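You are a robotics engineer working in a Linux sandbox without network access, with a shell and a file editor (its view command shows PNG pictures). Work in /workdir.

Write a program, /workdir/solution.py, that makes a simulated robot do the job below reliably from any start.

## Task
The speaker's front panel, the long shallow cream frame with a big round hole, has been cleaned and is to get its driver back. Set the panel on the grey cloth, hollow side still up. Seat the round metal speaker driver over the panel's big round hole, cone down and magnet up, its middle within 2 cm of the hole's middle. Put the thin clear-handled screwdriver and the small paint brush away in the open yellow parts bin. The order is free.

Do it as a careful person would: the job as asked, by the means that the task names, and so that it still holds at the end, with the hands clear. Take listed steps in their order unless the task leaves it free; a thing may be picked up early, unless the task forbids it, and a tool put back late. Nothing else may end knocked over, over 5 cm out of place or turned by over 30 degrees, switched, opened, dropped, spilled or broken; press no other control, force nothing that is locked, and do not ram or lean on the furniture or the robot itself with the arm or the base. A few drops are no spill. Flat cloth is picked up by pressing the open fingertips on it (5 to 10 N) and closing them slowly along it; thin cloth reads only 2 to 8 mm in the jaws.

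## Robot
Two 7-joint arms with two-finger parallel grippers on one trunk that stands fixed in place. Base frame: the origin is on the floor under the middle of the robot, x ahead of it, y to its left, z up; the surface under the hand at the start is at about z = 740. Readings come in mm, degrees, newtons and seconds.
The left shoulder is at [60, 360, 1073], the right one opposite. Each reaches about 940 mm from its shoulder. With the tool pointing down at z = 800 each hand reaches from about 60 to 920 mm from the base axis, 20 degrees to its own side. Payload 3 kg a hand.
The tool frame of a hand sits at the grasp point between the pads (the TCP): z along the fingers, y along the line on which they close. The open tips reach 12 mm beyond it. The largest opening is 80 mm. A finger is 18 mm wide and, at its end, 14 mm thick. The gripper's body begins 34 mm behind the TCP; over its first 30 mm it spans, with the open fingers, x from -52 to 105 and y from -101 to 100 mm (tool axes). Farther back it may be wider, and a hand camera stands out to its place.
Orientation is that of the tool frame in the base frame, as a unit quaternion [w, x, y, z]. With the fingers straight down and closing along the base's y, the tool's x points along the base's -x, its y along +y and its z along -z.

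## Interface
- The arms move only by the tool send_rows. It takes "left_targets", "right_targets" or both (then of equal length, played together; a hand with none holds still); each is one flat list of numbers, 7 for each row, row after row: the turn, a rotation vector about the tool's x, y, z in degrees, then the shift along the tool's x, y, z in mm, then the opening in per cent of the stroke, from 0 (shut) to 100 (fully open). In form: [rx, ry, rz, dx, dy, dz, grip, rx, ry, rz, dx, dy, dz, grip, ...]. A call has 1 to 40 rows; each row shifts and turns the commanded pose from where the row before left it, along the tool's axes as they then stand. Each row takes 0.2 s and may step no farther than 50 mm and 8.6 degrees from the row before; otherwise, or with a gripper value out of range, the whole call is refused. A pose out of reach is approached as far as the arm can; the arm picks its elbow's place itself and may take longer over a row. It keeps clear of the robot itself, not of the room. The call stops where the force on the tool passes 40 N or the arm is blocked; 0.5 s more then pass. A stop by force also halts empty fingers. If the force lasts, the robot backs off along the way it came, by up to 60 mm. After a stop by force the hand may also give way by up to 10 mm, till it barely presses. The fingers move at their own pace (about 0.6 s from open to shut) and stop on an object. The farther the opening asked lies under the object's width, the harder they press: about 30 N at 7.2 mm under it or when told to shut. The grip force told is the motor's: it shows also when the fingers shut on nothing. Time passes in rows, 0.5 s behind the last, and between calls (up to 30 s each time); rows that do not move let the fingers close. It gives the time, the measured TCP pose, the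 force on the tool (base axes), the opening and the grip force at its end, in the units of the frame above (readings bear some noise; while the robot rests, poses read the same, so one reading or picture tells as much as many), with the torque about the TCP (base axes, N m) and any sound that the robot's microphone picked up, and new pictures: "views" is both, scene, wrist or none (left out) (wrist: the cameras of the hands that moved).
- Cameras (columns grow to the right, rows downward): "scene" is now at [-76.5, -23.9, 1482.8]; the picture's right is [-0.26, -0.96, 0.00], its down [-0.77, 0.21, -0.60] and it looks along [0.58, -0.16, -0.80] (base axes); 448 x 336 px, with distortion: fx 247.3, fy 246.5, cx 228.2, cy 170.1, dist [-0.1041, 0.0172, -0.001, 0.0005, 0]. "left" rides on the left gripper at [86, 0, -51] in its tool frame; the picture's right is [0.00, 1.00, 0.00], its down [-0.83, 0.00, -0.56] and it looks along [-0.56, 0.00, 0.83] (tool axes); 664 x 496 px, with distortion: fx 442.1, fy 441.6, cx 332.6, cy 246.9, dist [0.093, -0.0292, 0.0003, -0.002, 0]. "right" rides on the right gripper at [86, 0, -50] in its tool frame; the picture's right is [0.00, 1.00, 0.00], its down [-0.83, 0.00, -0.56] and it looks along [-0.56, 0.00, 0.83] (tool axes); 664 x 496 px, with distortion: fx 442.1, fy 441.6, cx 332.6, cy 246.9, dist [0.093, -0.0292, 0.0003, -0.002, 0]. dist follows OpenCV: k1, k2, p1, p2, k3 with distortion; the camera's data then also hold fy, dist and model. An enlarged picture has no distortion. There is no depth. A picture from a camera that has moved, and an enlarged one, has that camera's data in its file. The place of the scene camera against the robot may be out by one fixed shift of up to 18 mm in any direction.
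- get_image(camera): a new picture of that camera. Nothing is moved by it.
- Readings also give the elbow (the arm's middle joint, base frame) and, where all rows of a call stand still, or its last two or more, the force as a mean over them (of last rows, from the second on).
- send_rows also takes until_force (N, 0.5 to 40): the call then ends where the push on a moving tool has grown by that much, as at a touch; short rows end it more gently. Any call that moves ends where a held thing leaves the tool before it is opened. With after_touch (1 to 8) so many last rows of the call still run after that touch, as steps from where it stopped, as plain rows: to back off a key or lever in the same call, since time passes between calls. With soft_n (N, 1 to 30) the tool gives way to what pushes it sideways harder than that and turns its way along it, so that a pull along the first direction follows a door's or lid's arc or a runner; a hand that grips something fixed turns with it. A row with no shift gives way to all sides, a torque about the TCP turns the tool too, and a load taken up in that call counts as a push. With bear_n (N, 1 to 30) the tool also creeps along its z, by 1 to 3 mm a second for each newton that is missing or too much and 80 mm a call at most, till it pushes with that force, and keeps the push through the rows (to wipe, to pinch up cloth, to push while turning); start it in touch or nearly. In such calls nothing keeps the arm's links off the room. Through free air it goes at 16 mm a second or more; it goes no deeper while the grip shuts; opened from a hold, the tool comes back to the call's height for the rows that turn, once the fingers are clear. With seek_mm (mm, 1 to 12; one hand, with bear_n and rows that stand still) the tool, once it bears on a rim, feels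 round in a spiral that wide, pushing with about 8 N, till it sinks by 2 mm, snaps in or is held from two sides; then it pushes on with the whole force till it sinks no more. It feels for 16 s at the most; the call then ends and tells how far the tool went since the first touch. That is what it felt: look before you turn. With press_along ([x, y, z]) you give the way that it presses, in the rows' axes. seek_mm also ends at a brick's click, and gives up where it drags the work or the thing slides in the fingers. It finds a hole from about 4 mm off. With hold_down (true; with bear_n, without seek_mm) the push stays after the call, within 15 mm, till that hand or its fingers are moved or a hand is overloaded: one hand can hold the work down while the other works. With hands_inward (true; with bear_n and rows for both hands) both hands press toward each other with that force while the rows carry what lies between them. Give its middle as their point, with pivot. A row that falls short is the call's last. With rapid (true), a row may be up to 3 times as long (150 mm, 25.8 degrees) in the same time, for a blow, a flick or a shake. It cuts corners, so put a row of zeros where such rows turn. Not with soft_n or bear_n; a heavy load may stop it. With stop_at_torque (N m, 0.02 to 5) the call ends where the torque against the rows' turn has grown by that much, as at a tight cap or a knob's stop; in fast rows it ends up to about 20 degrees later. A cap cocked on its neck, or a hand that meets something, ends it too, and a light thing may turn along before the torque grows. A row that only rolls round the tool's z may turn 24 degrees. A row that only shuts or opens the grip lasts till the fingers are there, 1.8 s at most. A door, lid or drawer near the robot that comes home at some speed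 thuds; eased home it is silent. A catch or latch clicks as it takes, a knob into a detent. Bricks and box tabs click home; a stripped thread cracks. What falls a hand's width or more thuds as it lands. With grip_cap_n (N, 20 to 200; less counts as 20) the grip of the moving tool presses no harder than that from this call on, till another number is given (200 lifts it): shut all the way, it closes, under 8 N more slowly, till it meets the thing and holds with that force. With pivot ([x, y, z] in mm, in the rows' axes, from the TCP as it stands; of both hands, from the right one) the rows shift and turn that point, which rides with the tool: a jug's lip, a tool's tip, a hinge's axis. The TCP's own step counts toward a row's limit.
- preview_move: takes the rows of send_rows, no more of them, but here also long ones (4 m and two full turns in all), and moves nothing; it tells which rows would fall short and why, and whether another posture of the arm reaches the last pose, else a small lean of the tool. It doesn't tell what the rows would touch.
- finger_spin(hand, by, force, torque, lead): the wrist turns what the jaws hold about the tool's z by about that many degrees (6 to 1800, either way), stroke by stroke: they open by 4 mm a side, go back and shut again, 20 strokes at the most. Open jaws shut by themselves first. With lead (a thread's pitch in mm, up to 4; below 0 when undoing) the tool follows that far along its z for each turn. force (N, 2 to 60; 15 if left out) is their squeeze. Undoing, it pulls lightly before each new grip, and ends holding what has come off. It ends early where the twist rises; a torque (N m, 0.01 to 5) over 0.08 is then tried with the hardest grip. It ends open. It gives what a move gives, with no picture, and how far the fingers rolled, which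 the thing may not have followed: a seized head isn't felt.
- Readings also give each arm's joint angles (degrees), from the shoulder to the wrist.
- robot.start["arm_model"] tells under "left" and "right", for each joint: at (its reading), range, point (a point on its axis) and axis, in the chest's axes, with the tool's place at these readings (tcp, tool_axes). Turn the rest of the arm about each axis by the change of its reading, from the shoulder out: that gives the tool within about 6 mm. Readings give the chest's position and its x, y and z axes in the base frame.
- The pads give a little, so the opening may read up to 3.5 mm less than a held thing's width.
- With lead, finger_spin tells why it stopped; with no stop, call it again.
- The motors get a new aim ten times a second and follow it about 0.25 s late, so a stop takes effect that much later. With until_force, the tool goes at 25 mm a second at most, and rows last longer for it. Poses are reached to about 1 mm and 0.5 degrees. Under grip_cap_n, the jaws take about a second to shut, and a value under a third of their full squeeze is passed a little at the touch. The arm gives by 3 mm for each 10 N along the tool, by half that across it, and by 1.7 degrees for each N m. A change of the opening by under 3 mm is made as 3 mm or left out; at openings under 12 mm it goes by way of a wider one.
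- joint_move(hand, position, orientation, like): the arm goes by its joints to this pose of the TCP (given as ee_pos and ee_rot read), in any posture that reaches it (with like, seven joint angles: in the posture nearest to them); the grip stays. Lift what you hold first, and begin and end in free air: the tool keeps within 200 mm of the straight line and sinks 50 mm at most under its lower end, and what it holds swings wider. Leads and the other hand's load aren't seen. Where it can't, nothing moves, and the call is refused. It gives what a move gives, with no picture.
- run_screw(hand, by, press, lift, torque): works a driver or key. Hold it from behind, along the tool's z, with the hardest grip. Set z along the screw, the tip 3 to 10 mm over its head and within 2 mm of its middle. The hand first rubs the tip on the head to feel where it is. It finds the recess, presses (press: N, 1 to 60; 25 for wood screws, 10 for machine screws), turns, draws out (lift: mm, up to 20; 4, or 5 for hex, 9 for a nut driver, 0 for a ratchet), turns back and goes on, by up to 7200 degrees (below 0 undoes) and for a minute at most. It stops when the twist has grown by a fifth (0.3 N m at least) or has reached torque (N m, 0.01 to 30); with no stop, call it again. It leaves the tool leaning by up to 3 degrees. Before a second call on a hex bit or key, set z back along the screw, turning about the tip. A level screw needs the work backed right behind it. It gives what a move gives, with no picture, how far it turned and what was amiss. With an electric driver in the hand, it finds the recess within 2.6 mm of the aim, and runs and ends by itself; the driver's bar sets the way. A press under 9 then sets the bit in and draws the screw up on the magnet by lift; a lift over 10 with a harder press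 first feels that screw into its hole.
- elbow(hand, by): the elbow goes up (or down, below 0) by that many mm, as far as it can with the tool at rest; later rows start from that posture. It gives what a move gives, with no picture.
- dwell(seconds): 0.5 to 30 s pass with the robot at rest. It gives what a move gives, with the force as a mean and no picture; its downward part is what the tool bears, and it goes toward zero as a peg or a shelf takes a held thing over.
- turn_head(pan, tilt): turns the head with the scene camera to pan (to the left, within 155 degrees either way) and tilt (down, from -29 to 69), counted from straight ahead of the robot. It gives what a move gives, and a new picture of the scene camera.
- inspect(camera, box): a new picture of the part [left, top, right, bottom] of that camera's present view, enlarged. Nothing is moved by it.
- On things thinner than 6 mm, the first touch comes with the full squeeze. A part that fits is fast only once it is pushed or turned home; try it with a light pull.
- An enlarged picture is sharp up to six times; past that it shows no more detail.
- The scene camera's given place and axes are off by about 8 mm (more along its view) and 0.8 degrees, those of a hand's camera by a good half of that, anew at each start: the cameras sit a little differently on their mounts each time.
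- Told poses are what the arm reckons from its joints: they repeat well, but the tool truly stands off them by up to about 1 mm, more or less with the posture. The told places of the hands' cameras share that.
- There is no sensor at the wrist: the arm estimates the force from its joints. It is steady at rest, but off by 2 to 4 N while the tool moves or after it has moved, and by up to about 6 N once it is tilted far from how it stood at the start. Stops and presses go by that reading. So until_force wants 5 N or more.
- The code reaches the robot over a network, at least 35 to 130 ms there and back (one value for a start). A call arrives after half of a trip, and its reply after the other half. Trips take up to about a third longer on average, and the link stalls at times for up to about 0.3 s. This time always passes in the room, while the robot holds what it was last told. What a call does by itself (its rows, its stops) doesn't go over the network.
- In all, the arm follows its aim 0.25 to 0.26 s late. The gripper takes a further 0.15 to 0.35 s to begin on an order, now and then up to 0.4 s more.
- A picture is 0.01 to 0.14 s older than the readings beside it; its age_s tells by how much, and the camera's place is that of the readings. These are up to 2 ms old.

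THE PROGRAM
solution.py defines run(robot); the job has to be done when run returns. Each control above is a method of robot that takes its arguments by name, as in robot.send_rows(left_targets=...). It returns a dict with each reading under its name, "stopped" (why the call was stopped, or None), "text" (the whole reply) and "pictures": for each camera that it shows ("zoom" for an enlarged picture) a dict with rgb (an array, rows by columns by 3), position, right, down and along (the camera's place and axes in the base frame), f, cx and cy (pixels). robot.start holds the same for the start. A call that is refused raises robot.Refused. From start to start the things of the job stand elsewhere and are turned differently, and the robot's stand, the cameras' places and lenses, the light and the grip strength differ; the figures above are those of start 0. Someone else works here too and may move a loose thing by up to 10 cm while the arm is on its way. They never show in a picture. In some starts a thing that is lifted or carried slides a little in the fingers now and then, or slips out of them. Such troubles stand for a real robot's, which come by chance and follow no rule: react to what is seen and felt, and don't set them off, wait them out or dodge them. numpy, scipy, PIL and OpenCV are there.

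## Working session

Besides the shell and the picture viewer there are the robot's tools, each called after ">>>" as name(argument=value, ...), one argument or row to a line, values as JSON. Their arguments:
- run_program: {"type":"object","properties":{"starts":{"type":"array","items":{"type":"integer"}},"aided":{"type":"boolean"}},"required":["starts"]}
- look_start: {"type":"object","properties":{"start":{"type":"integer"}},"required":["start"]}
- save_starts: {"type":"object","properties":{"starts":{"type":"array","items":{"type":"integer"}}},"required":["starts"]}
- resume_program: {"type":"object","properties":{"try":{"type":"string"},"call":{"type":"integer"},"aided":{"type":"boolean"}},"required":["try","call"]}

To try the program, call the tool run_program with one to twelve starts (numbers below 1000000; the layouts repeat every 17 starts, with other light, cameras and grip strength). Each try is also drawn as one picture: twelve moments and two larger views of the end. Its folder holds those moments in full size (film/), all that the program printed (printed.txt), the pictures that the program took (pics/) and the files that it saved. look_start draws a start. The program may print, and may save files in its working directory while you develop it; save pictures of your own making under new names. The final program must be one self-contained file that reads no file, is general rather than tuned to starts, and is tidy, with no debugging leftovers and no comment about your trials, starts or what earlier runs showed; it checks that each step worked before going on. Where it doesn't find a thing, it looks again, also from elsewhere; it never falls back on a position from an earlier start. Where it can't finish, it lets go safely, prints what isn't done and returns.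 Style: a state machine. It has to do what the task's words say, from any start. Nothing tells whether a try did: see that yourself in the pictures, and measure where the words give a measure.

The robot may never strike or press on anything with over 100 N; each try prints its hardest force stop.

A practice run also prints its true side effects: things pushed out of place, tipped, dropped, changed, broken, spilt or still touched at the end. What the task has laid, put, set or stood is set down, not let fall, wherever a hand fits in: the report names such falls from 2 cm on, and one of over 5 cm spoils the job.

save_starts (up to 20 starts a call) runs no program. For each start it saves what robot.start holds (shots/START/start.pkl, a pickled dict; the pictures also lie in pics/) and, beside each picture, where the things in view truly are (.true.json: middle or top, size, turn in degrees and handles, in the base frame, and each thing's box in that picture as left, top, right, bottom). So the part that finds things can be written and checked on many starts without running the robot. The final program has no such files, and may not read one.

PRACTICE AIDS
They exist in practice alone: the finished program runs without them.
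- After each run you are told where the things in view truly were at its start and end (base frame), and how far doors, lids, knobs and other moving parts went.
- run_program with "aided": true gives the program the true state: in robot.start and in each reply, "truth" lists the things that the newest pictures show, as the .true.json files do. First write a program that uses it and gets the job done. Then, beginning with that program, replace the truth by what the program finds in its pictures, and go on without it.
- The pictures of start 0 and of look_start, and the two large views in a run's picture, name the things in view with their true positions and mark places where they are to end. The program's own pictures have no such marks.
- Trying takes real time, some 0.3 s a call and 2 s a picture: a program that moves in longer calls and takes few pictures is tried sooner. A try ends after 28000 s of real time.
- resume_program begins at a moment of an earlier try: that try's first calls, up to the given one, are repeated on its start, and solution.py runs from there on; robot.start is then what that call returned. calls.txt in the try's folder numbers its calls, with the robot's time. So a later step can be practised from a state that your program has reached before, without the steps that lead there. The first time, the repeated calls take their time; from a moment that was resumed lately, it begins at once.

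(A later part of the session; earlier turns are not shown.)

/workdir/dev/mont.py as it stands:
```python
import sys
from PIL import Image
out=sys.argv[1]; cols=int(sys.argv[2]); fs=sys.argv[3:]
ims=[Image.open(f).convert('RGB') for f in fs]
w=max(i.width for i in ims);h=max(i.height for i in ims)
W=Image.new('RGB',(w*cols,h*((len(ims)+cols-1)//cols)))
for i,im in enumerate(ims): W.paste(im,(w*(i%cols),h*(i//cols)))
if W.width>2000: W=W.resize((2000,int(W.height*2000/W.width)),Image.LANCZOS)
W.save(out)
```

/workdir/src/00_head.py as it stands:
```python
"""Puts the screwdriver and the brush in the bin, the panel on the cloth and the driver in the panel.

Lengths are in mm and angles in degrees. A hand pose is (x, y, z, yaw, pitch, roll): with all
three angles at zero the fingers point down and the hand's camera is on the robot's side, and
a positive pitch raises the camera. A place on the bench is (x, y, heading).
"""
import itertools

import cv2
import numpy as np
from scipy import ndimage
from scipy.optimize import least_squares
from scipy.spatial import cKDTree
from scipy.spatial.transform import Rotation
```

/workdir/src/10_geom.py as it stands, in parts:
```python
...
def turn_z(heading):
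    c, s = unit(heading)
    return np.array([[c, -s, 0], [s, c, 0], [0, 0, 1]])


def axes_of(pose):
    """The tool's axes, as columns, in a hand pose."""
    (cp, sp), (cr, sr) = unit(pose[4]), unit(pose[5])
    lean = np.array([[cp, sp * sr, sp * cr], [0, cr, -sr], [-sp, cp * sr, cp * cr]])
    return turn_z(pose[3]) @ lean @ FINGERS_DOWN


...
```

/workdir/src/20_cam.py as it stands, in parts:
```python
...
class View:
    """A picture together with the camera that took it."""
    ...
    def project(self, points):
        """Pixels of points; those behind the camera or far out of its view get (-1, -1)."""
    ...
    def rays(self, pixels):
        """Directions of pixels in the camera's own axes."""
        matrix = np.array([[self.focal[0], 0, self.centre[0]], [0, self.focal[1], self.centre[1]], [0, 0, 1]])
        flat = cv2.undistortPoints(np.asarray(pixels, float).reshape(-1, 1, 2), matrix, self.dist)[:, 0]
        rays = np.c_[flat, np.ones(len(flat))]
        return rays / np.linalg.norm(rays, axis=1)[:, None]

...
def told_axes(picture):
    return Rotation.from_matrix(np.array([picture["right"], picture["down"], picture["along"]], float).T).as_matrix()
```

>>> run_program(
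  starts=[6],
  aided=true,
)

```text
start 6: the program ran to its end; ended at 76 s after 43 calls; force stops 0; side effects: none; picture: runs/007_start6/film.png
truly, at the start (base frame, mm): speaker front panel middle [337.0, -409.0, 773.0], turned 84.0 degrees; grey cleaning cloth middle [366.0, 91.0, 742.0], its own corners [[247.0, 238.0, 743.0], [238.0, -42.0, 741.0], [479.0, -53.0, 743.0], [487.0, 228.0, 743.0]], 100% lying open; speaker driver middle [359.0, -239.0, 764.0], turned 7.0 degrees; front panel driver seat top [329.0, -408.0, 752.0], turned 84.0 degrees; clear tester screwdriver middle [392.0, -103.0, 745.0], turned 140.0 degrees; yellow parts bin middle [648.0, 146.0, 802.0], turned 97.0 degrees; small paint brush middle [715.0, 357.0, 745.0], turned 114.0 degrees; memory stick cap middle [530.0, -276.0, 746.0], turned -41.0 degrees; yellow charger board middle [530.0, -365.0, 751.0], turned -153.0 degrees; black memory stick middle [545.0, -260.0, 746.0], turned -41.0 degrees; tan tone board middle [576.0, -345.0, 748.0], turned -137.0 degrees; yellow speaker cabinet middle [694.0, -168.0, 797.0], turned -84.0 degrees; maroon cover plate middle [585.0, -420.0, 746.0], turned -180.0 degrees; brown amplifier board middle [654.0, -362.0, 746.0], turned -122.0 degrees; small volume board middle [537.0, -465.0, 748.0], turned -177.0 degrees; driver screw middle [474.0, -108.0, 742.0], turned 103.0 degrees
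truly, at the end (base frame, mm): speaker front panel middle [337.0, -409.0, 773.0], turned 84.0 degrees; grey cleaning cloth middle [366.0, 91.0, 742.0], its own corners [[247.0, 238.0, 743.0], [238.0, -42.0, 741.0], [479.0, -53.0, 743.0], [487.0, 228.0, 743.0]], 100% lying open; speaker driver middle [359.0, -239.0, 764.0], turned 7.0 degrees; front panel driver seat top [329.0, -408.0, 752.0], turned 84.0 degrees; clear tester screwdriver middle [392.0, -103.0, 745.0], turned 140.0 degrees; yellow parts bin middle [648.0, 146.0, 802.0], turned 97.0 degrees; small paint brush middle [715.0, 357.0, 745.0], turned 114.0 degrees; driver screw middle [474.0, -108.0, 742.0], turned 103.0 degrees; driver screw middle [491.0, -94.0, 742.0], turned 48.0 degrees; driver screw middle [471.0, -76.0, 742.0], turned -77.0 degrees; driver screw middle [491.0, -79.0, 742.0], turned 173.0 degrees; tall subwoofer bass knob middle [627.0, 569.0, 945.0], turned to 0.0 degrees (shut 0.0, open 270.0); small volume board middle [537.0, -465.0, 748.0], turned -177.0 degrees; yellow speaker cabinet middle [694.0, -168.0, 797.0], turned -84.0 degrees; multimeter range dial middle [478.0, 464.0, 771.0], turned to 0.0 degrees (shut 0.0, open 338.0); digital multimeter middle [480.0, 464.0, 754.0], turned -99.0 degrees
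truly, parts that move: tall subwoofer bass knob turns from 0 (shut) to 270 (open) degrees: 0 at the start, 0 to 0 on the way, 0 at the end; multimeter range dial turns from 0 (shut) to 338 (open) degrees: 0 at the start, 0 to 0 on the way, 0 at the end
-60.    5.    0. ] err [-0.4 -0.7 -0.2 -0.1 -0.1 -0.2] None dq [-2. -0.  2.  0. -1.  0.  1.] slack 43 F [-0.3  0.7 -1.5] w 80.0
go left [ 500.  200. 1000.    0.    0.    0.] err [ 0.  -0.5  0.3  0.   0.1  0.1] None dq [-3.  0.  3. -0.  1.  0. -0.] slack 35 F [-1.7 -0.1 -2.4] w 80.0
go left [ 425.6 -130.4  824.8  -40.    34.     0. ] err [-0.8 -0.6  1.1 -0.2  0.2 -0. ] None dq [ 1.  0. -1. -0.  1.  1. -1.] slack 39 F [-0.7  1.8 -1.3] w 80.0
go left [385.7 -96.9 835.4 -40.    0.    0. ] err [-0.3 -1.1  1.8  0.1 -0.1 -0.2] None dq [-0. -0.  0.  0.  0.  0.  0.] slack 49 F [ 0.  -1.  -0.3] w 80.0
go left [ 450.  400. 1100.    0.    0.    0.] err [-0.6  0.  -0.1 -0.1  0.1 -0.3] None dq [ 2. -0. -2. -0. -1.  0.  1.] slack 22 F [-1.5 -1.4 -2.4] w 80.0
go right [ 461.4 -239.1 1030.     0.    34.     0. ] err [ 0.8 -1.2  1.   0.3 -0.   0.3] None dq [ 0.  0. -0. -0.  0.  0. -0.] slack 36 F [-0.2 -0.6 -0.3] w 80.0
go right [ 409.2 -266.3 1031.6   70.    20.     0. ] err [ 0.  -1.2  0.1 -0.1 -0.1 -0.1] None dq [ 0. -0. -1.  0. -0. -0.  0.] slack 28 F [ 0.3  0.8 -0.1] w 80.0
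go right [ 498.4 -305.5 1014.2  140.     5.     0. ] err [ 0.1 -0.5 -0.2  0.3  0.1  0.1] None dq [-0. -0.  0.  0. -0. -0. -0.] slack 25 F [0.9 1.5 0.3] w 80.0
go right [ 352.4 -159.7 1014.2  -50.     5.     0. ] err [ 0.  -0.2  1.   0.   0.   0.2] None dq [-0. -0.  0.  0.  1.  0. -0.] slack 17 F [-0.2  0.  -0.7] w 80.0
NO ROUTE right (array([ 337.09708392, -366.43342388,  923.0157694 ,   90.        ,
         34.        ,    0.        ]),)
NO ROUTE right (array([ 337.09708392, -457.59846272,  921.1716366 ,   90.        ,
          0.        ,    0.        ]),)
go right [ 379.5 -409.1  963.     0.    34.     0. ] err [ 0.3  0.7 -0.4 -0.1  0.1  0.2] None dq [-1.  0.  1. -0.  0.  0. -0.] slack 16 F [-2.4  0.7  0.8] w 80.0
NO ROUTE right (array([ 306.70802544, -409.09684091,  945.61854947,    0.        ,
         10.        ,    0.        ]),)
NO ROUTE right (array([ 336.8758655 , -408.8797769 ,  948.25623201,  170.        ,
         20.        ,    0.        ]),)
go right [ 359.1 -196.4  864.    90.    34.     0. ] err [ 0.6 -0.5 -0.  -0.  -0.2 -0.1] None dq [-0. -0.  0.  0. -0. -0. -0.] slack 22 F [-0.1  0.5  0. ] w 80.0
NO ROUTE right (array([ 359.09769144, -277.80415644,  865.56561788,   90.        ,
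        -10.        ,    0.        ]),)
go right [ 376.2 -239.1  871.4    0.    20.     0. ] err [-0.2  0.7 -0.6  0.2  0.2  0. ] None dq [-0.  0.  0. -0. -0.  0. -0.] slack 20 F [-0.5  1.   0.7] w 80.0
```

```bash
cd /workdir; cd runs/007_start6; ls *.pkl; python3 ../../dev/mont.py /workdir/pics/a.png 4 l_*.png;  python3 ../../dev/mont.py /workdir/pics/b.png 4 r_*.png
```

```text
l_bin_05.pkl
l_bin_06.pkl
l_bin_07.pkl
l_bin_08.pkl
l_bin_09.pkl
l_brush_10.pkl
l_brush_11.pkl
l_cal_00.pkl
l_cal_01.pkl
l_cal_02.pkl
l_cal_03.pkl
l_sd_12.pkl
l_sd_13.pkl
r_cal_14.pkl
r_cal_15.pkl
r_cal_16.pkl
r_cal_17.pkl
r_driver_23.pkl
r_driver_25.pkl
r_panel_20.pkl
```

View /workdir/pics/a.png

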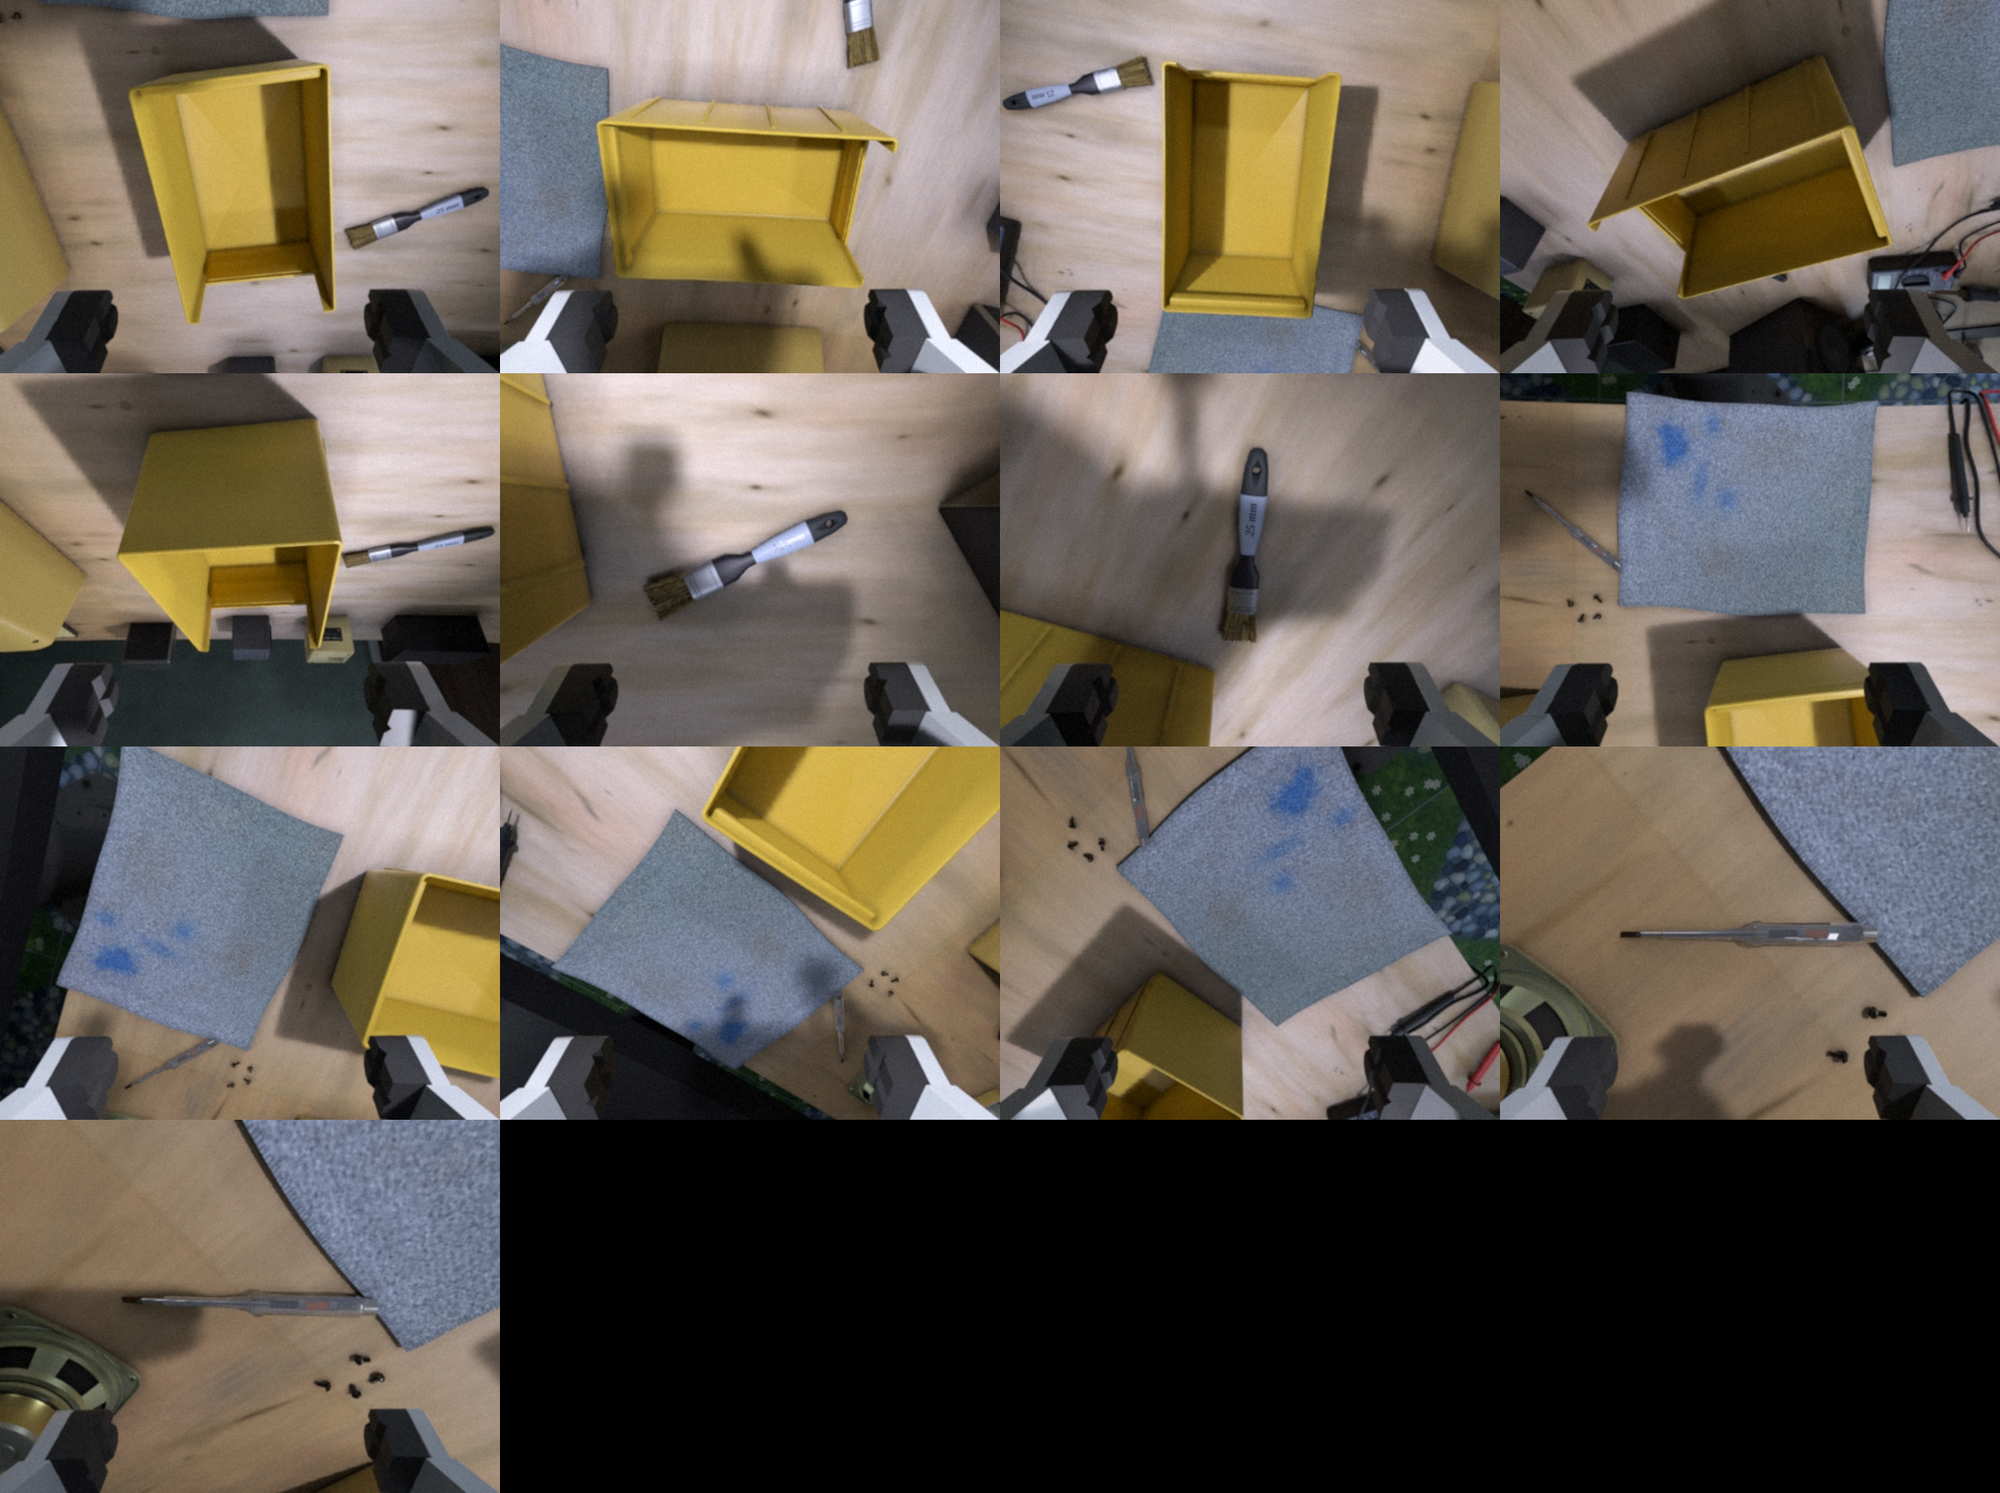

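View /workdir/pics/b.png

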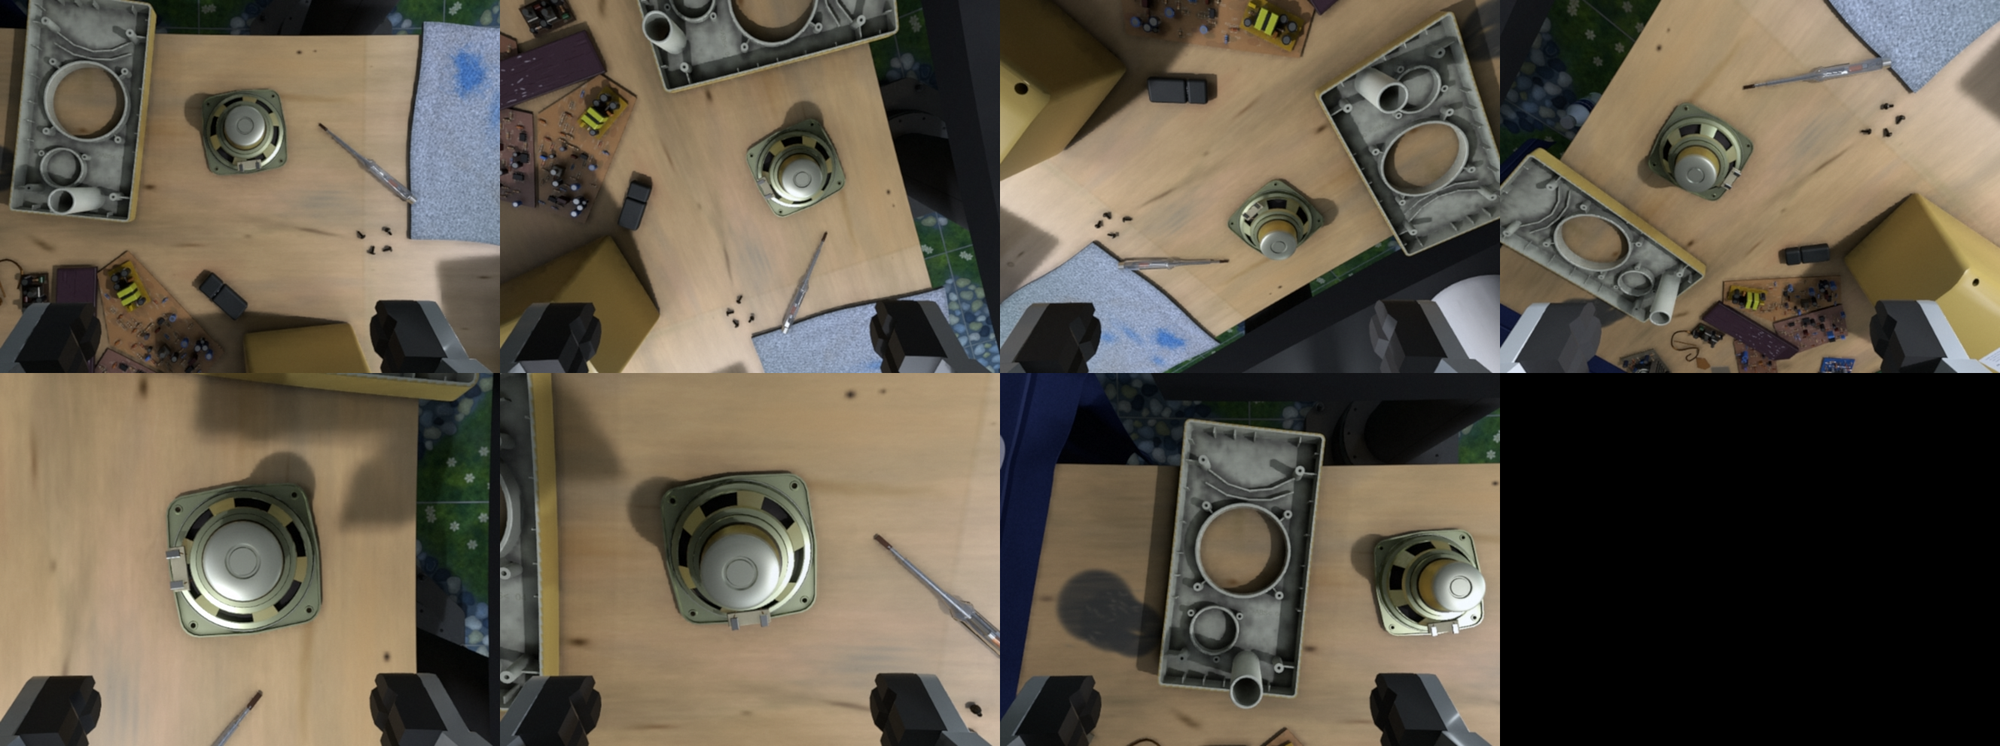

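```bash
cd /workdir; cat > src/25_cal.py <<'E'

def matched_rays(shots):
    """Pairs of lines of sight to the same spots, as (shot, other shot, rays, other rays)."""
    sift = cv2.SIFT_create(3000, contrastThreshold=0.01)
    found = []
    for view in shots:
        points, looks = sift.detectAndCompute(cv2.cvtColor(view.rgb, cv2.COLOR_RGB2GRAY), view.usable)
        found.append((np.array([point.pt for point in points]), looks))
    pairs = []
    for a, b in itertools.combinations(range(len(shots)), 2):
        if min(len(found[a][0]), len(found[b][0])) < 2:
            continue
        twins = [(best.queryIdx, best.trainIdx)
                 for best, second in cv2.BFMatcher().knnMatch(found[a][1], found[b][1], 2)
                 if best.distance < 0.8 * second.distance]
        if twins:
            here, there = np.array(twins).T
            pairs.append((a, b, shots[a].rays(found[a][0][here]), shots[b].rays(found[b][0][there])))
    return pairs


def calibrate(shots, frames, mount):
    """Finds how a camera sits on its hand from views of one patch of bench in several hand frames.

    Gives the mount, the number of spots that agree with it, and those spots' heights.
    """
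    pairs = matched_rays(shots)

    def changed(change):
        return mount[0] + change[:3], mount[1] @ Rotation.from_rotvec(change[3:], degrees=True).as_matrix()

    def crossings(change):
        offset, turn = changed(change)
        gaps, heights = [np.zeros(0)], [np.zeros(0)]
        for a, b, rays_a, rays_b in pairs:
            (at_a, axes_a), (at_b, axes_b) = frames[a], frames[b]
            eye_a, eye_b = at_a + axes_a @ offset, at_b + axes_b @ offset
            u, v = rays_a @ (axes_a @ turn).T, rays_b @ (axes_b @ turn).T
            normal = np.cross(u, v)
            size = np.maximum(np.linalg.norm(normal, axis=1), 1e-9)
            gaps.append(normal @ (eye_b - eye_a) / size)
            heights.append(eye_a[2] + u[:, 2] * (np.cross(eye_b - eye_a, v) * normal).sum(1) / size ** 2)
        return np.concatenate(gaps), np.concatenate(heights)

    change = np.zeros(6)
    for gate in (25, 6, 2):
        gaps, heights = crossings(change)
        keep = (np.abs(gaps) < gate) & (np.abs(heights - BENCH_GUESS) < 100)
        change = least_squares(lambda c: np.r_[crossings(c)[0][keep], c / [5, 5, 5, 0.5, 0.5, 0.5]], change,
                               loss="soft_l1", f_scale=gate / 5).x
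    gaps, heights = crossings(change)
    keep = (np.abs(gaps) < 1) & (np.abs(heights - BENCH_GUESS) < 100)
    return changed(change), heights[keep]

E
cat >> src/00_head.py <<'E'
BENCH_GUESS = 740.0
E
cat > dev/common.py <<'E'
import sys,glob,pickle,os
sys.path.insert(0,'/workdir')
import numpy as np, cv2
ns={}
exec(''.join(open(f).read() for f in sorted(glob.glob('/workdir/src/*.py'))),ns)
globals().update(ns)
def load(f): return pickle.load(open(f,'rb'))
def told_mount(d):
    p,R=d['frame']; return R.T@(d['pic']['position']-p), R.T@told_axes(d['pic'])
def mview(d,mount):
    p,R=d['frame']; v=View(d['pic'],p+R@mount[0],R@mount[1]); v.usable[380:]=0; return v
def thing(d,name):
    for t in d['truth']:
        if t['name']==name: return t
E
cat > dev/t_cal.py <<'E'
from common import *
import time
out={}
for h in 'lr':
  for pat in ['cal','']:
    fs=sorted(glob.glob(f'/workdir/runs/007_start6/{h}_{pat}*.pkl')); D=[load(f) for f in fs]
    m0=told_mount(D[0])
    t=time.time()
    m,z=calibrate([mview(d,m0) for d in D],[d['frame'] for d in D],m0)
    print(h,pat,(m[0]-m0[0]).round(2),Rotation.from_matrix(m0[1].T@m[1]).as_rotvec(degrees=True).round(2),len(z),np.percentile(z,[10,25,50,75,90]).round(1),round(time.time()-t,1))
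    out[h]=m
pickle.dump(out,open('/workdir/dev/mount7.pkl','wb'))
E
cd dev; python3 t_cal.py
```

```text
l cal [-212.09   -0.73  314.99] [-4.94 -0.08  0.  ] 1542 [739.  739.3 740.1 741.8 742.7] 0.7
l  [ 4.87  2.48 -7.95] [0.43 0.28 0.01] 2510 [741.7 743.2 743.9 744.7 745.5] 2.9
r cal [-213.83   -1.31  315.26] [12.44  7.87 -0.02] 877 [738.4 739.  739.8 744.7 747.2] 0.4
r  [-0.04  2.52  0.5 ] [-0.05  0.62 -0.01] 730 [739.1 740.9 743.3 746.6 756. ] 0.7
```

```bash
cd /workdir; python3 - <<'E'
s=open('src/25_cal.py').read()
s=s.replace("""            gaps.append(normal @ (eye_b - eye_a) / size)
            heights.append(eye_a[2] + u[:, 2] * (np.cross(eye_b - eye_a, v) * normal).sum(1) / size ** 2)
""","""            far_a, far_b = ((np.cross(eye_b - eye_a, ray) * normal).sum(1) / size ** 2 for ray in (v, u))
            gaps.append(normal @ (eye_b - eye_a) / size / np.hypot(far_a, far_b) * shots[a].focal[0])
            heights.append(eye_a[2] + u[:, 2] * far_a)
""")
open('src/25_cal.py','w').write(s)
E
cd dev; python3 t_cal.py
```

```text
l cal [ 2.04 -0.07  0.66] [-0.08  0.63 -1.09] 1313 [741.1 742.5 743.3 744.  744.8] 0.6
l  [ 4.82  2.56 -8.08] [0.44 0.27 0.01] 2587 [741.7 743.2 743.9 744.7 745.6] 2.8
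r cal [ 2.54  3.23 -0.03] [-0.3   0.54  0.23] 494 [738.6 740.7 742.9 744.2 750.9] 0.4
r  [-0.08  2.5   0.53] [-0.05  0.63 -0.02] 745 [739.  740.9 743.3 746.3 755.6] 0.7
```

```bash
cd /workdir/dev; cat > t_cal2.py <<'E'
from common import *
def cal(D,m0,verbose=True):
    shots=[mview(d,m0) for d in D]; frames=[d['frame'] for d in D]
    pairs=matched_rays(shots)
    A=np.concatenate([[p[0]]*len(p[2]) for p in pairs]);B=np.concatenate([[p[1]]*len(p[2]) for p in pairs]);RA=np.vstack([p[2] for p in pairs]);RB=np.vstack([p[3] for p in pairs])
    P=np.array([f[0] for f in frames]);R=np.array([f[1] for f in frames])
    def cr(c):
        o=m0[0]+c[:3];T=m0[1]@Rotation.from_rotvec(c[3:],degrees=True).as_matrix()
        eye=P+R@o; W=R@T
        u=np.einsum('nij,nj->ni',W[A],RA);v=np.einsum('nij,nj->ni',W[B],RB)
        n=np.cross(u,v);s=np.linalg.norm(n,axis=1);b=eye[B]-eye[A]
        fa=(np.cross(b,v)*n).sum(1)/s**2;fb=(np.cross(b,u)*n).sum(1)/s**2
        return (n*b).sum(1)/s/np.hypot(fa,fb)*440, eye[A]+u*fa[:,None], s
    c=np.zeros(6)
    for gate in (25,6,2,1.5):
        g,X,s=cr(c);keep=(abs(g)<gate)&(abs(X[:,2]-740)<130)&(s>0.1)
        r=least_squares(lambda c:np.r_[cr(c)[0][keep],c/[5,5,5,.5,.5,.5]],c,loss='soft_l1',f_scale=gate/5); c=r.x
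        print(gate,keep.sum(),c.round(2),r.nfev,np.median(abs(cr(c)[0][keep])).round(2))
    print('sd',np.sqrt(np.diag(np.linalg.inv(r.jac.T@r.jac))).round(2))
    g,X,s=cr(c);keep=(abs(g)<1)&(abs(X[:,2]-740)<130)&(s>0.1)
    for a,b,ra,rb in pairs:
        k=keep&(A==a)&(B==b)
        if k.sum()>15: print(a,b,k.sum(),np.median(g[k]).round(2),np.percentile(X[k,2],[10,50,90]).round(1))
for h in 'lr':
  for pat in ['cal','']:
    fs=sorted(glob.glob(f'/workdir/runs/007_start6/{h}_{pat}*.pkl')); D=[load(f) for f in fs]
    print(h,pat); cal(D,told_mount(D[0]))
E
python3 t_cal2.py
```

```text
l cal
25 1375 [ 2.96  0.41  1.5  -0.26  0.56 -0.66] 7 0.21
6 1355 [ 2.03  0.31  0.79 -0.09  0.57 -0.83] 8 0.2
2 1339 [ 1.93 -0.03  0.63 -0.06  0.63 -1.02] 4 0.19
1.5 1334 [ 1.96 -0.    0.55 -0.06  0.62 -1.03] 4 0.19
sd [3.65 1.03 5.17 0.13 0.16 0.44]
0 1 389 -0.13 [740.  742.2 744.2]
0 2 154 0.36 [741.3 743.  744.5]
0 3 297 -0.07 [742.9 744.1 745.3]
1 2 177 -0.03 [742.5 743.6 744.8]
1 3 254 -0.03 [742.6 743.3 744.5]
2 3 43 -0.13 [743.1 743.5 744.1]
l 
25 2972 [ 4.45  1.62 -9.06  0.55  0.41  0.01] 9 0.29
6 2827 [ 4.95  2.46 -8.03  0.42  0.29  0.04] 8 0.26
2 2724 [ 4.82  2.54 -8.1   0.44  0.27  0.01] 4 0.24
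1.5 2676 [ 4.76  2.56 -8.15  0.46  0.27 -0.  ] 4 0.23
sd [0.18 0.24 0.28 0.04 0.03 0.03]
0 2 19 0.08 [737.3 738.6 746.1]
0 4 19 0.13 [740.5 746.9 752.3]
0 7 17 0.31 [745.3 747.8 749.3]
0 9 17 -0.3 [738.3 739.9 741.7]
1 7 39 0.63 [743.1 744.5 745.2]
1 8 72 0.07 [745.  745.8 746.5]
1 9 67 0.62 [746.2 748.  749.7]
1 10 33 0.24 [744.2 744.5 745. ]
3 7 20 0.21 [739.4 742.8 743.9]
3 8 17 0.11 [738.3 742.1 742.7]
7 8 384 -0.2 [740.1 742.2 744.3]
7 9 152 0.27 [741.6 743.2 744.5]
7 10 297 -0.22 [743.6 744.9 745.9]
7 11 78 0.06 [744.  744.7 745.6]
7 12 29 -0.53 [744.1 744.8 745.3]
8 9 178 -0.07 [742.8 744.  745. ]
8 10 252 -0.16 [743.2 743.9 744.8]
8 11 25 -0.27 [743.1 743.6 744.4]
9 10 42 -0.21 [743.1 743.6 744.2]
10 11 171 -0.13 [743.2 744.  745.3]
10 12 101 0.12 [741.9 743.6 745.1]
11 12 430 0.05 [743.3 743.9 744.8]
r cal
25 611 [ 2.27  3.7   1.54 -0.39  0.45 -0.57] 7 0.39
6 573 [ 2.83  3.22 -0.28 -0.3   0.54  0.14] 6 0.23
2 536 [ 2.35  3.18 -0.04 -0.28  0.54  0.2 ] 6 0.19
1.5 518 [ 2.58  3.26  0.02 -0.31  0.53  0.28] 6 0.19
sd [3.49 0.51 4.84 0.14 0.07 0.31]
0 1 93 0.11 [736.2 741.9 753.7]
0 2 85 -0.08 [739.7 743.1 749.7]
0 3 209 0.02 [740.4 743.1 744.3]
1 2 53 0.27 [740.  743.5 758.9]
1 3 27 0.13 [738.  738.9 747.1]
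2 3 27 -0.22 [739.1 740.4 744.5]
r 
25 1046 [-1.59  2.64  1.9  -0.01  0.56 -0.15] 7 0.52
6 939 [-0.52  2.3   0.94 -0.03  0.66 -0.01] 6 0.34
2 849 [-0.11  2.51  0.53 -0.05  0.63 -0.03] 4 0.28
1.5 812 [ 0.13  2.51  0.39 -0.06  0.63 -0.02] 5 0.26
sd [0.52 0.25 0.65 0.04 0.04 0.05]
0 1 91 0.13 [735.9 743.  754.7]
0 2 86 -0.17 [740.1 743.4 751.1]
0 3 208 0.05 [740.5 743.3 744.5]
0 4 21 0.19 [738.3 750.6 762.4]
0 6 41 -0.03 [741.8 744.1 752.7]
1 2 53 0.3 [740.4 744.  759.2]
1 3 27 0.33 [738.2 739.2 747.4]
1 4 21 0.15 [738.1 748.4 757.5]
1 5 23 0.01 [734.6 739.7 755.1]
1 6 37 0.02 [741.8 750.4 758.5]
2 3 26 -0.14 [739.5 740.6 744.8]
2 6 21 0.17 [740.1 743.5 754.7]
3 5 22 0.34 [735.3 740.2 746.1]
4 5 26 -0.09 [741.1 754.  762.9]
```

```bash
cd /workdir/dev; cat > meas.py <<'E'
from common import *
def plane(view,origin,ex,ey,xr,yr,s=3,grid=20):
    xs=np.arange(xr[0],xr[1],1/s);ys=np.arange(yr[1],yr[0],-1/s)
    P=origin+xs[None,:,None]*ex+ys[:,None,None]*ey
    px=view.project(P).astype(np.float32)
    im=cv2.remap(view.rgb,px[...,0],px[...,1],cv2.INTER_CUBIC).copy()
    for x in range(int(np.ceil(xr[0]/grid)*grid),xr[1],grid):
        c=int((x-xr[0])*s); im[:,c]=im[:,c]*0.6+np.array([0,100,100]); cv2.putText(im,str(x),(c+1,12),0,0.4,(255,0,0),1)
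    for y in range(int(np.ceil(yr[0]/grid)*grid)+0,yr[1],grid):
        r=min(int((yr[1]-y)*s),im.shape[0]-1); im[r]=im[r]*0.6+np.array([0,100,100]); cv2.putText(im,str(y),(1,r-2),0,0.4,(255,0,0),1)
    return im
def top(view,place,z,xr,yr,s=3,grid=20):
    R=turn_z(place[2]); return plane(view,np.array([place[0],place[1],z]),R[:,0],R[:,1],xr,yr,s,grid)
def save(name,ims,cols):
    h=max(i.shape[0] for i in ims);w=max(i.shape[1] for i in ims)
    W=np.zeros((h*((len(ims)+cols-1)//cols),w*cols,3),np.uint8)
    for k,i in enumerate(ims): W[h*(k//cols):h*(k//cols)+i.shape[0],w*(k%cols):w*(k%cols)+i.shape[1]]=i
    cv2.imwrite(f'/workdir/pics/{name}.png',W[:,:,::-1])
if __name__=='__main__':
    M=load('mount7.pkl')
    V={k:mview(load(f'/workdir/runs/007_start6/l_bin_0{k}.pkl'),M['l']) for k in range(5,10)}
    pl=(648,146,7)
    R=turn_z(7); o=np.array([648,146,740.])
    ims=[top(V[7],pl,865,(-140,140),(-95,95)),top(V[5],pl,865,(-140,140),(-95,95)),top(V[7],pl,743.5,(-140,140),(-95,95)),top(V[5],pl,743.5,(-140,140),(-95,95)),top(V[6],pl,743.5,(-140,140),(-95,95)),top(V[7],pl,805,(-140,140),(-95,95))]
    save('a',ims,2)
E
python3 meas.py
```

```text
(no output)
```

View /workdir/pics/a.png

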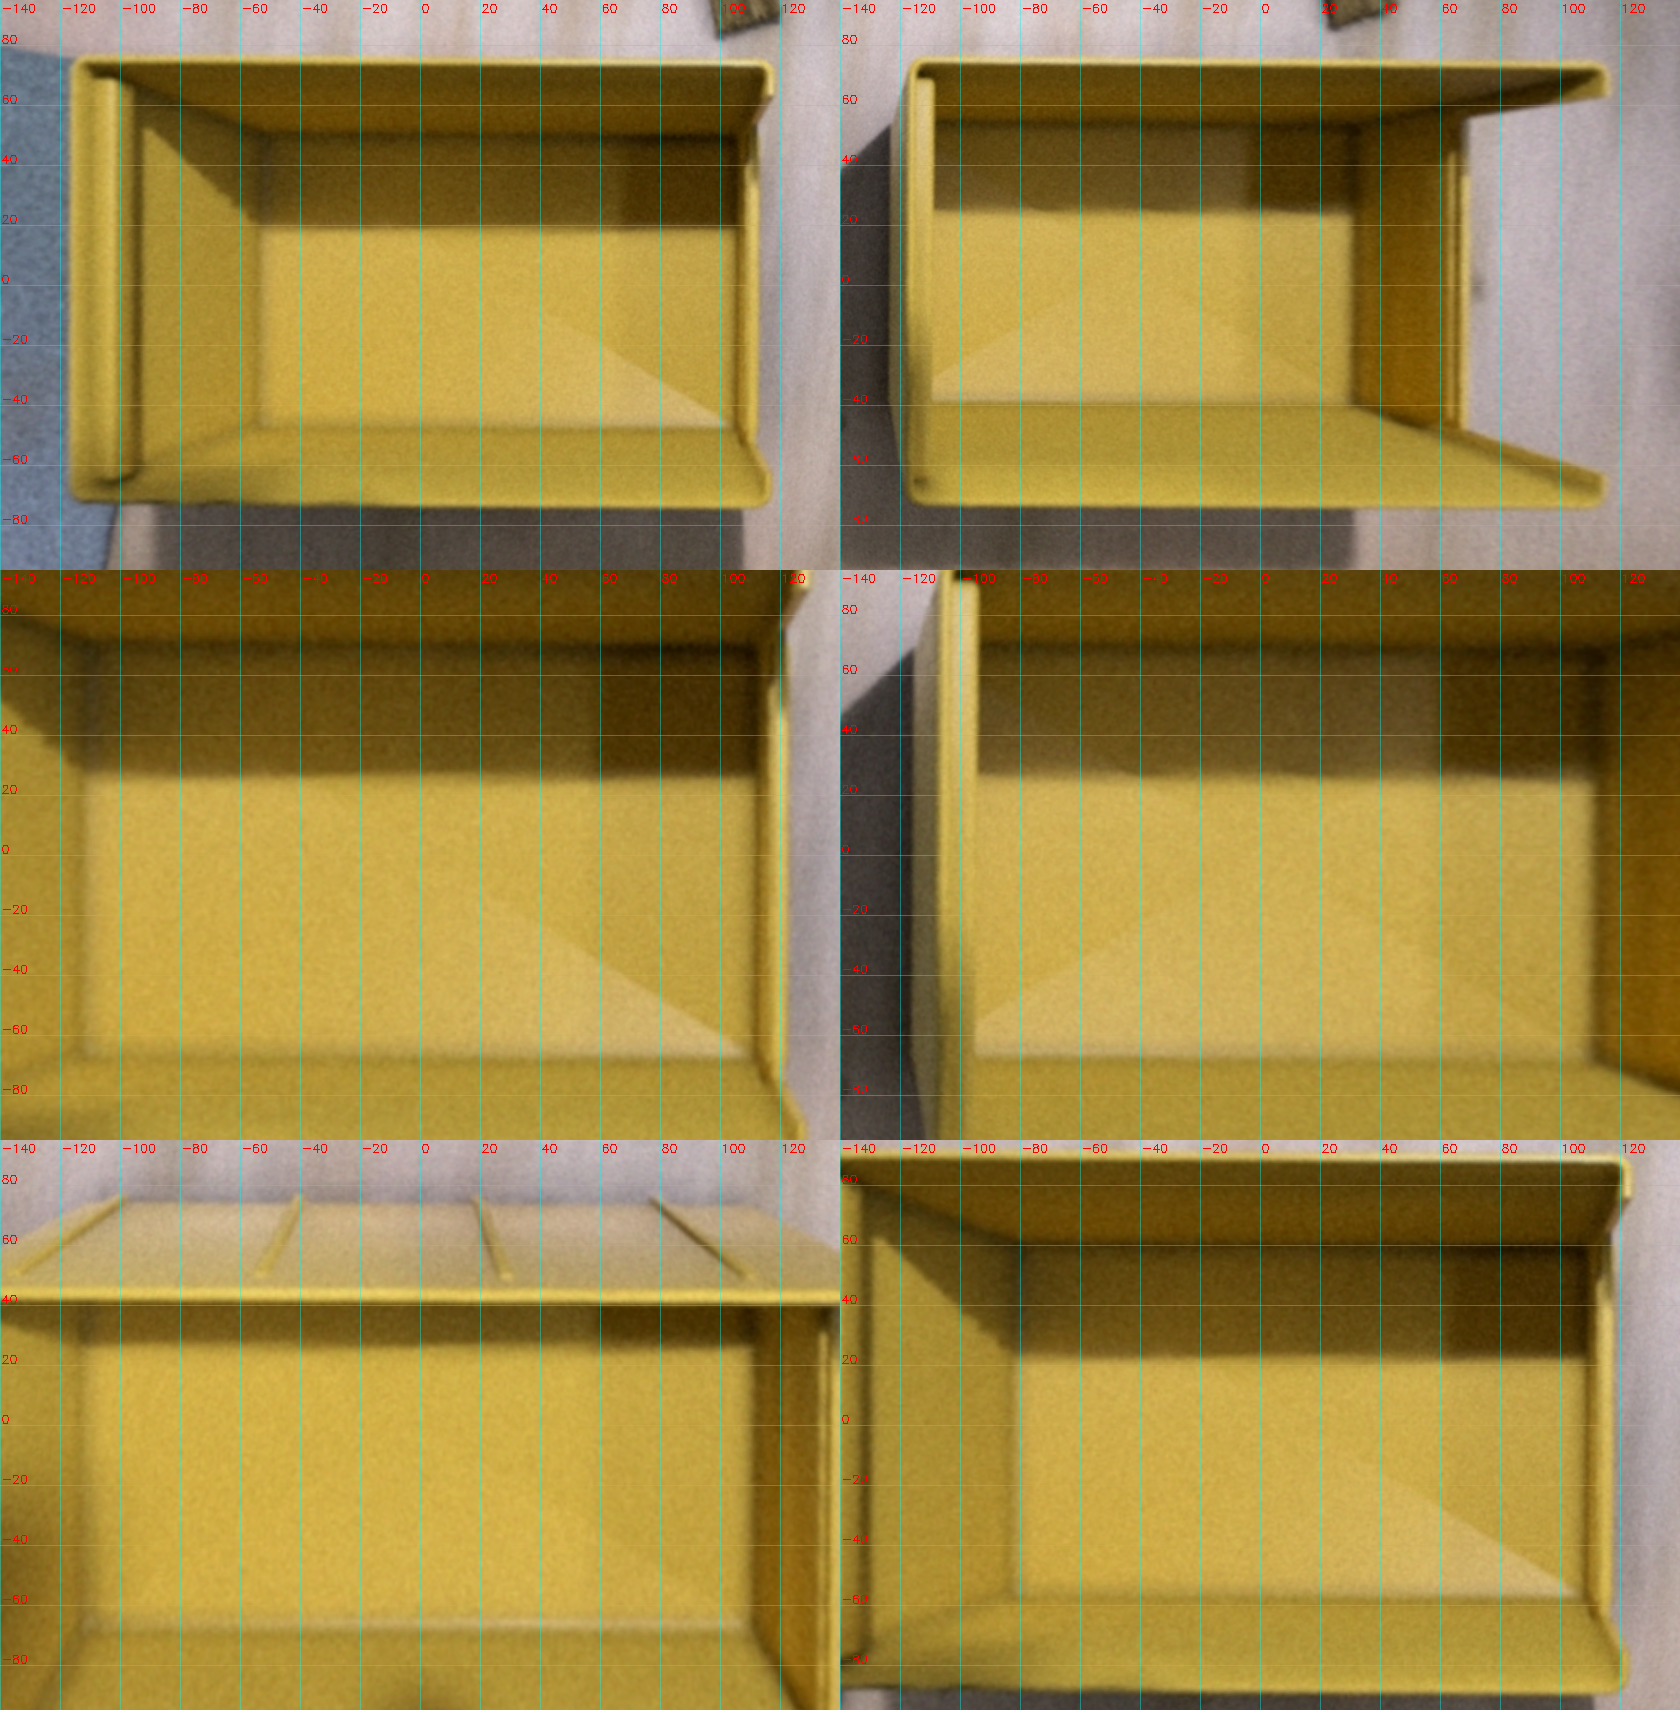

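```bash
cd /workdir/dev; cat > optb.py <<'E'
from common import *
from scipy.optimize import differential_evolution
def box(x,y,z,s=6):
    g=[np.linspace(a,b,max(2,int(np.ceil((b-a)/s))+1)) for a,b in (x,y,z)]
    P=np.stack(np.meshgrid(*g,indexing='ij'),-1); m=np.ones(P.shape[:3],bool); m[1:-1,1:-1,1:-1]=False
    return P[m]
def hand(w):
    P=[box((-9,9),(-w/2-14,w/2+14),(-10,12)),box((-11,11),(-w/2-26,w/2+26),(-34,-14))]
    b=box((-1,1),(-101,101),(-105,-34),4); b=box((-24,24),(-101,101),(-105,-34)); b[:,0]*=(18+(-34-b[:,2])/71*6)/24; P.append(b)
    P.append(box((-31,31),(-35,35),(-110,-75)))
    P.append(box((-52,-30),(-17,17),(-82,-46)))
    c=box((-12,12),(-12,12),(-12,12)); c=c@Rotation.from_euler('y',-34,degrees=True).as_matrix().T+[94,0,-65]; P.append(c)
    for t in np.linspace(0,1,10): P.append(box((-5,5),(-5,5),(-5,5),10)+np.array([30,0,-100])*(1-t)+np.array([86,0,-73])*t)
    a=np.linspace(0,2*np.pi,30)
    for z in range(-110,-220,-8): P.append(np.c_[44*np.cos(a),44*np.sin(a),z+0*a])
    P.append(box((-25,25),(-92,104),(-140,-105),8))
    return np.vstack(P)
W=np.array([[0,73,62.5,117,2.2,62.5],[0,-73,62.5,117,2.2,62.5],[-115,0,62.5,2.2,75,62.5],[114.5,0,32.5,2.5,75,32.5],[115,68.5,62.5,2.2,6.5,62.5],[115,-68.5,62.5,2.2,6.5,62.5],[-109,0,110,5,72,5],[0,0,-48,1000,1000,51.5]])
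def sdf(P):
    d=np.abs(P[:,None]-W[:,:3])-W[:,3:]
    return (np.linalg.norm(np.maximum(d,0),axis=2)+np.minimum(d.max(2),0)).min(1)
H=hand(28); print(len(H))
for L,hw in ((135,4),(170,12)):
  for clear in (5,):
    def f(v,show=False):
        pose=v[:6];R=axes_of(pose); al=v[6]; off=v[7]
        d=np.array([np.cos(np.radians(al)),0,np.sin(np.radians(al))]); n=np.array([-d[2],0,d[0]])
        c=n*7+d*off
        T=np.array([c+d*s+np.array([0,y,0]) for s in np.linspace(-L/2,L/2,12) for y in(-hw,hw)])@R.T+pose[:3]
        cz=(R@c+pose[:3])[2]
        hp=H@R.T+pose[:3]; hp=hp[hp[:,2]<140]
        ch=sdf(hp).min() if len(hp) else 99
        ct=min((70-abs(T[:,1])).min(),(111-abs(T[:,0])).min())
        flat=abs((R@d)[1])/np.hypot(*(R@d)[:2])*L+2*hw*abs((R@d)[0])
        pen=max(0,clear-ch)+max(0,clear-ct)+max(0,6-T[:,2].min())+max(0,flat-138)
        if show: print(L,clear,'fall',round(cz-9,1),'pose',v.round(0),'ch',round(ch,1),'ct',round(ct,1),'pen',round(pen,1))
        return cz-9+5*pen
    for seed in range(3):
        r=differential_evolution(f,[(-110,130),(-60,60),(15,100),(0,180),(-45,60),(-50,50),(-30,45),(-L/2+10,L/2-10)],seed=seed,maxiter=250,popsize=12,tol=1e-3,polish=False)
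        f(r.x,True); sys.stdout.flush()
E
timeout 560 python3 optb.py
```

```text
3960
135 5 fall -1.6 pose [-10. -31.  15.  53.   6.   1.   5. -45.] ch -2.0 ct 7.9 pen 7.0
135 5 fall -1.5 pose [ 29. -35.  16. 180.   0.   0.  -1. -48.] ch -0.1 ct 24.9 pen 5.1
135 5 fall -1.4 pose [34. 59. 16.  0. -0.  0.  1. 57.] ch 0.3 ct 7.2 pen 4.7
170 5 fall -1.6 pose [59. 35. 16.  0. -0.  0.  1. 75.] ch -0.0 ct 10.9 pen 5.0
170 5 fall -1.8 pose [-52. -41.  15. 180.  -0.  -0.   1.  70.] ch -0.4 ct 8.2 pen 5.4
170 5 fall -1.6 pose [ 69.  41.  16. 180.  -0.  -0.  -1. -73.] ch 0.1 ct 17.0 pen 4.9
```

```bash
cd /workdir/dev; sed -i 's/return cz-9+5\*pen/return cz-9+(60 if ch<1 else 0)+12*pen/; s/for seed in range(3)/for seed in range(4)/; s/maxiter=250,popsize=12/maxiter=300,popsize=14/' optb.py; timeout 570 python3 optb.py
```

```text
3960
135 5 fall 13.5 pose [ 40. -39.  39. 101.  29.  -9.  16. -42.] ch 5.6 ct 5.0 pen 0
135 5 fall 27.3 pose [62.  2. 66. 57. 15. 26. 45. 57.] ch 5.0 ct 5.7 pen 0
135 5 fall 12.4 pose [ 58. -41.  38.  75.  22.  -9.  10. -45.] ch 5.2 ct 5.1 pen 0
135 5 fall 12.7 pose [ 62. -43.  39.  73.  24. -12.  11. -48.] ch 5.0 ct 5.1 pen 0.0
170 5 fall -1.6 pose [ 68.  41.  16. 180.   0.  -0.  -1. -73.] ch 0.1 ct 16.9 pen 4.9
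170 5 fall 42.0 pose [-30.  -7.  97.  16.   2.   0. -30. -75.] ch 5.0 ct 10.8 pen 0
170 5 fall 42.0 pose [ 61. -15.  97. 150.   2.   0. -30. -75.] ch 5.0 ct 8.7 pen 0
170 5 fall 41.7 pose [56. 20. 96. 17.  0. -0. 32. 75.] ch 5.0 ct 35.0 pen 0
```

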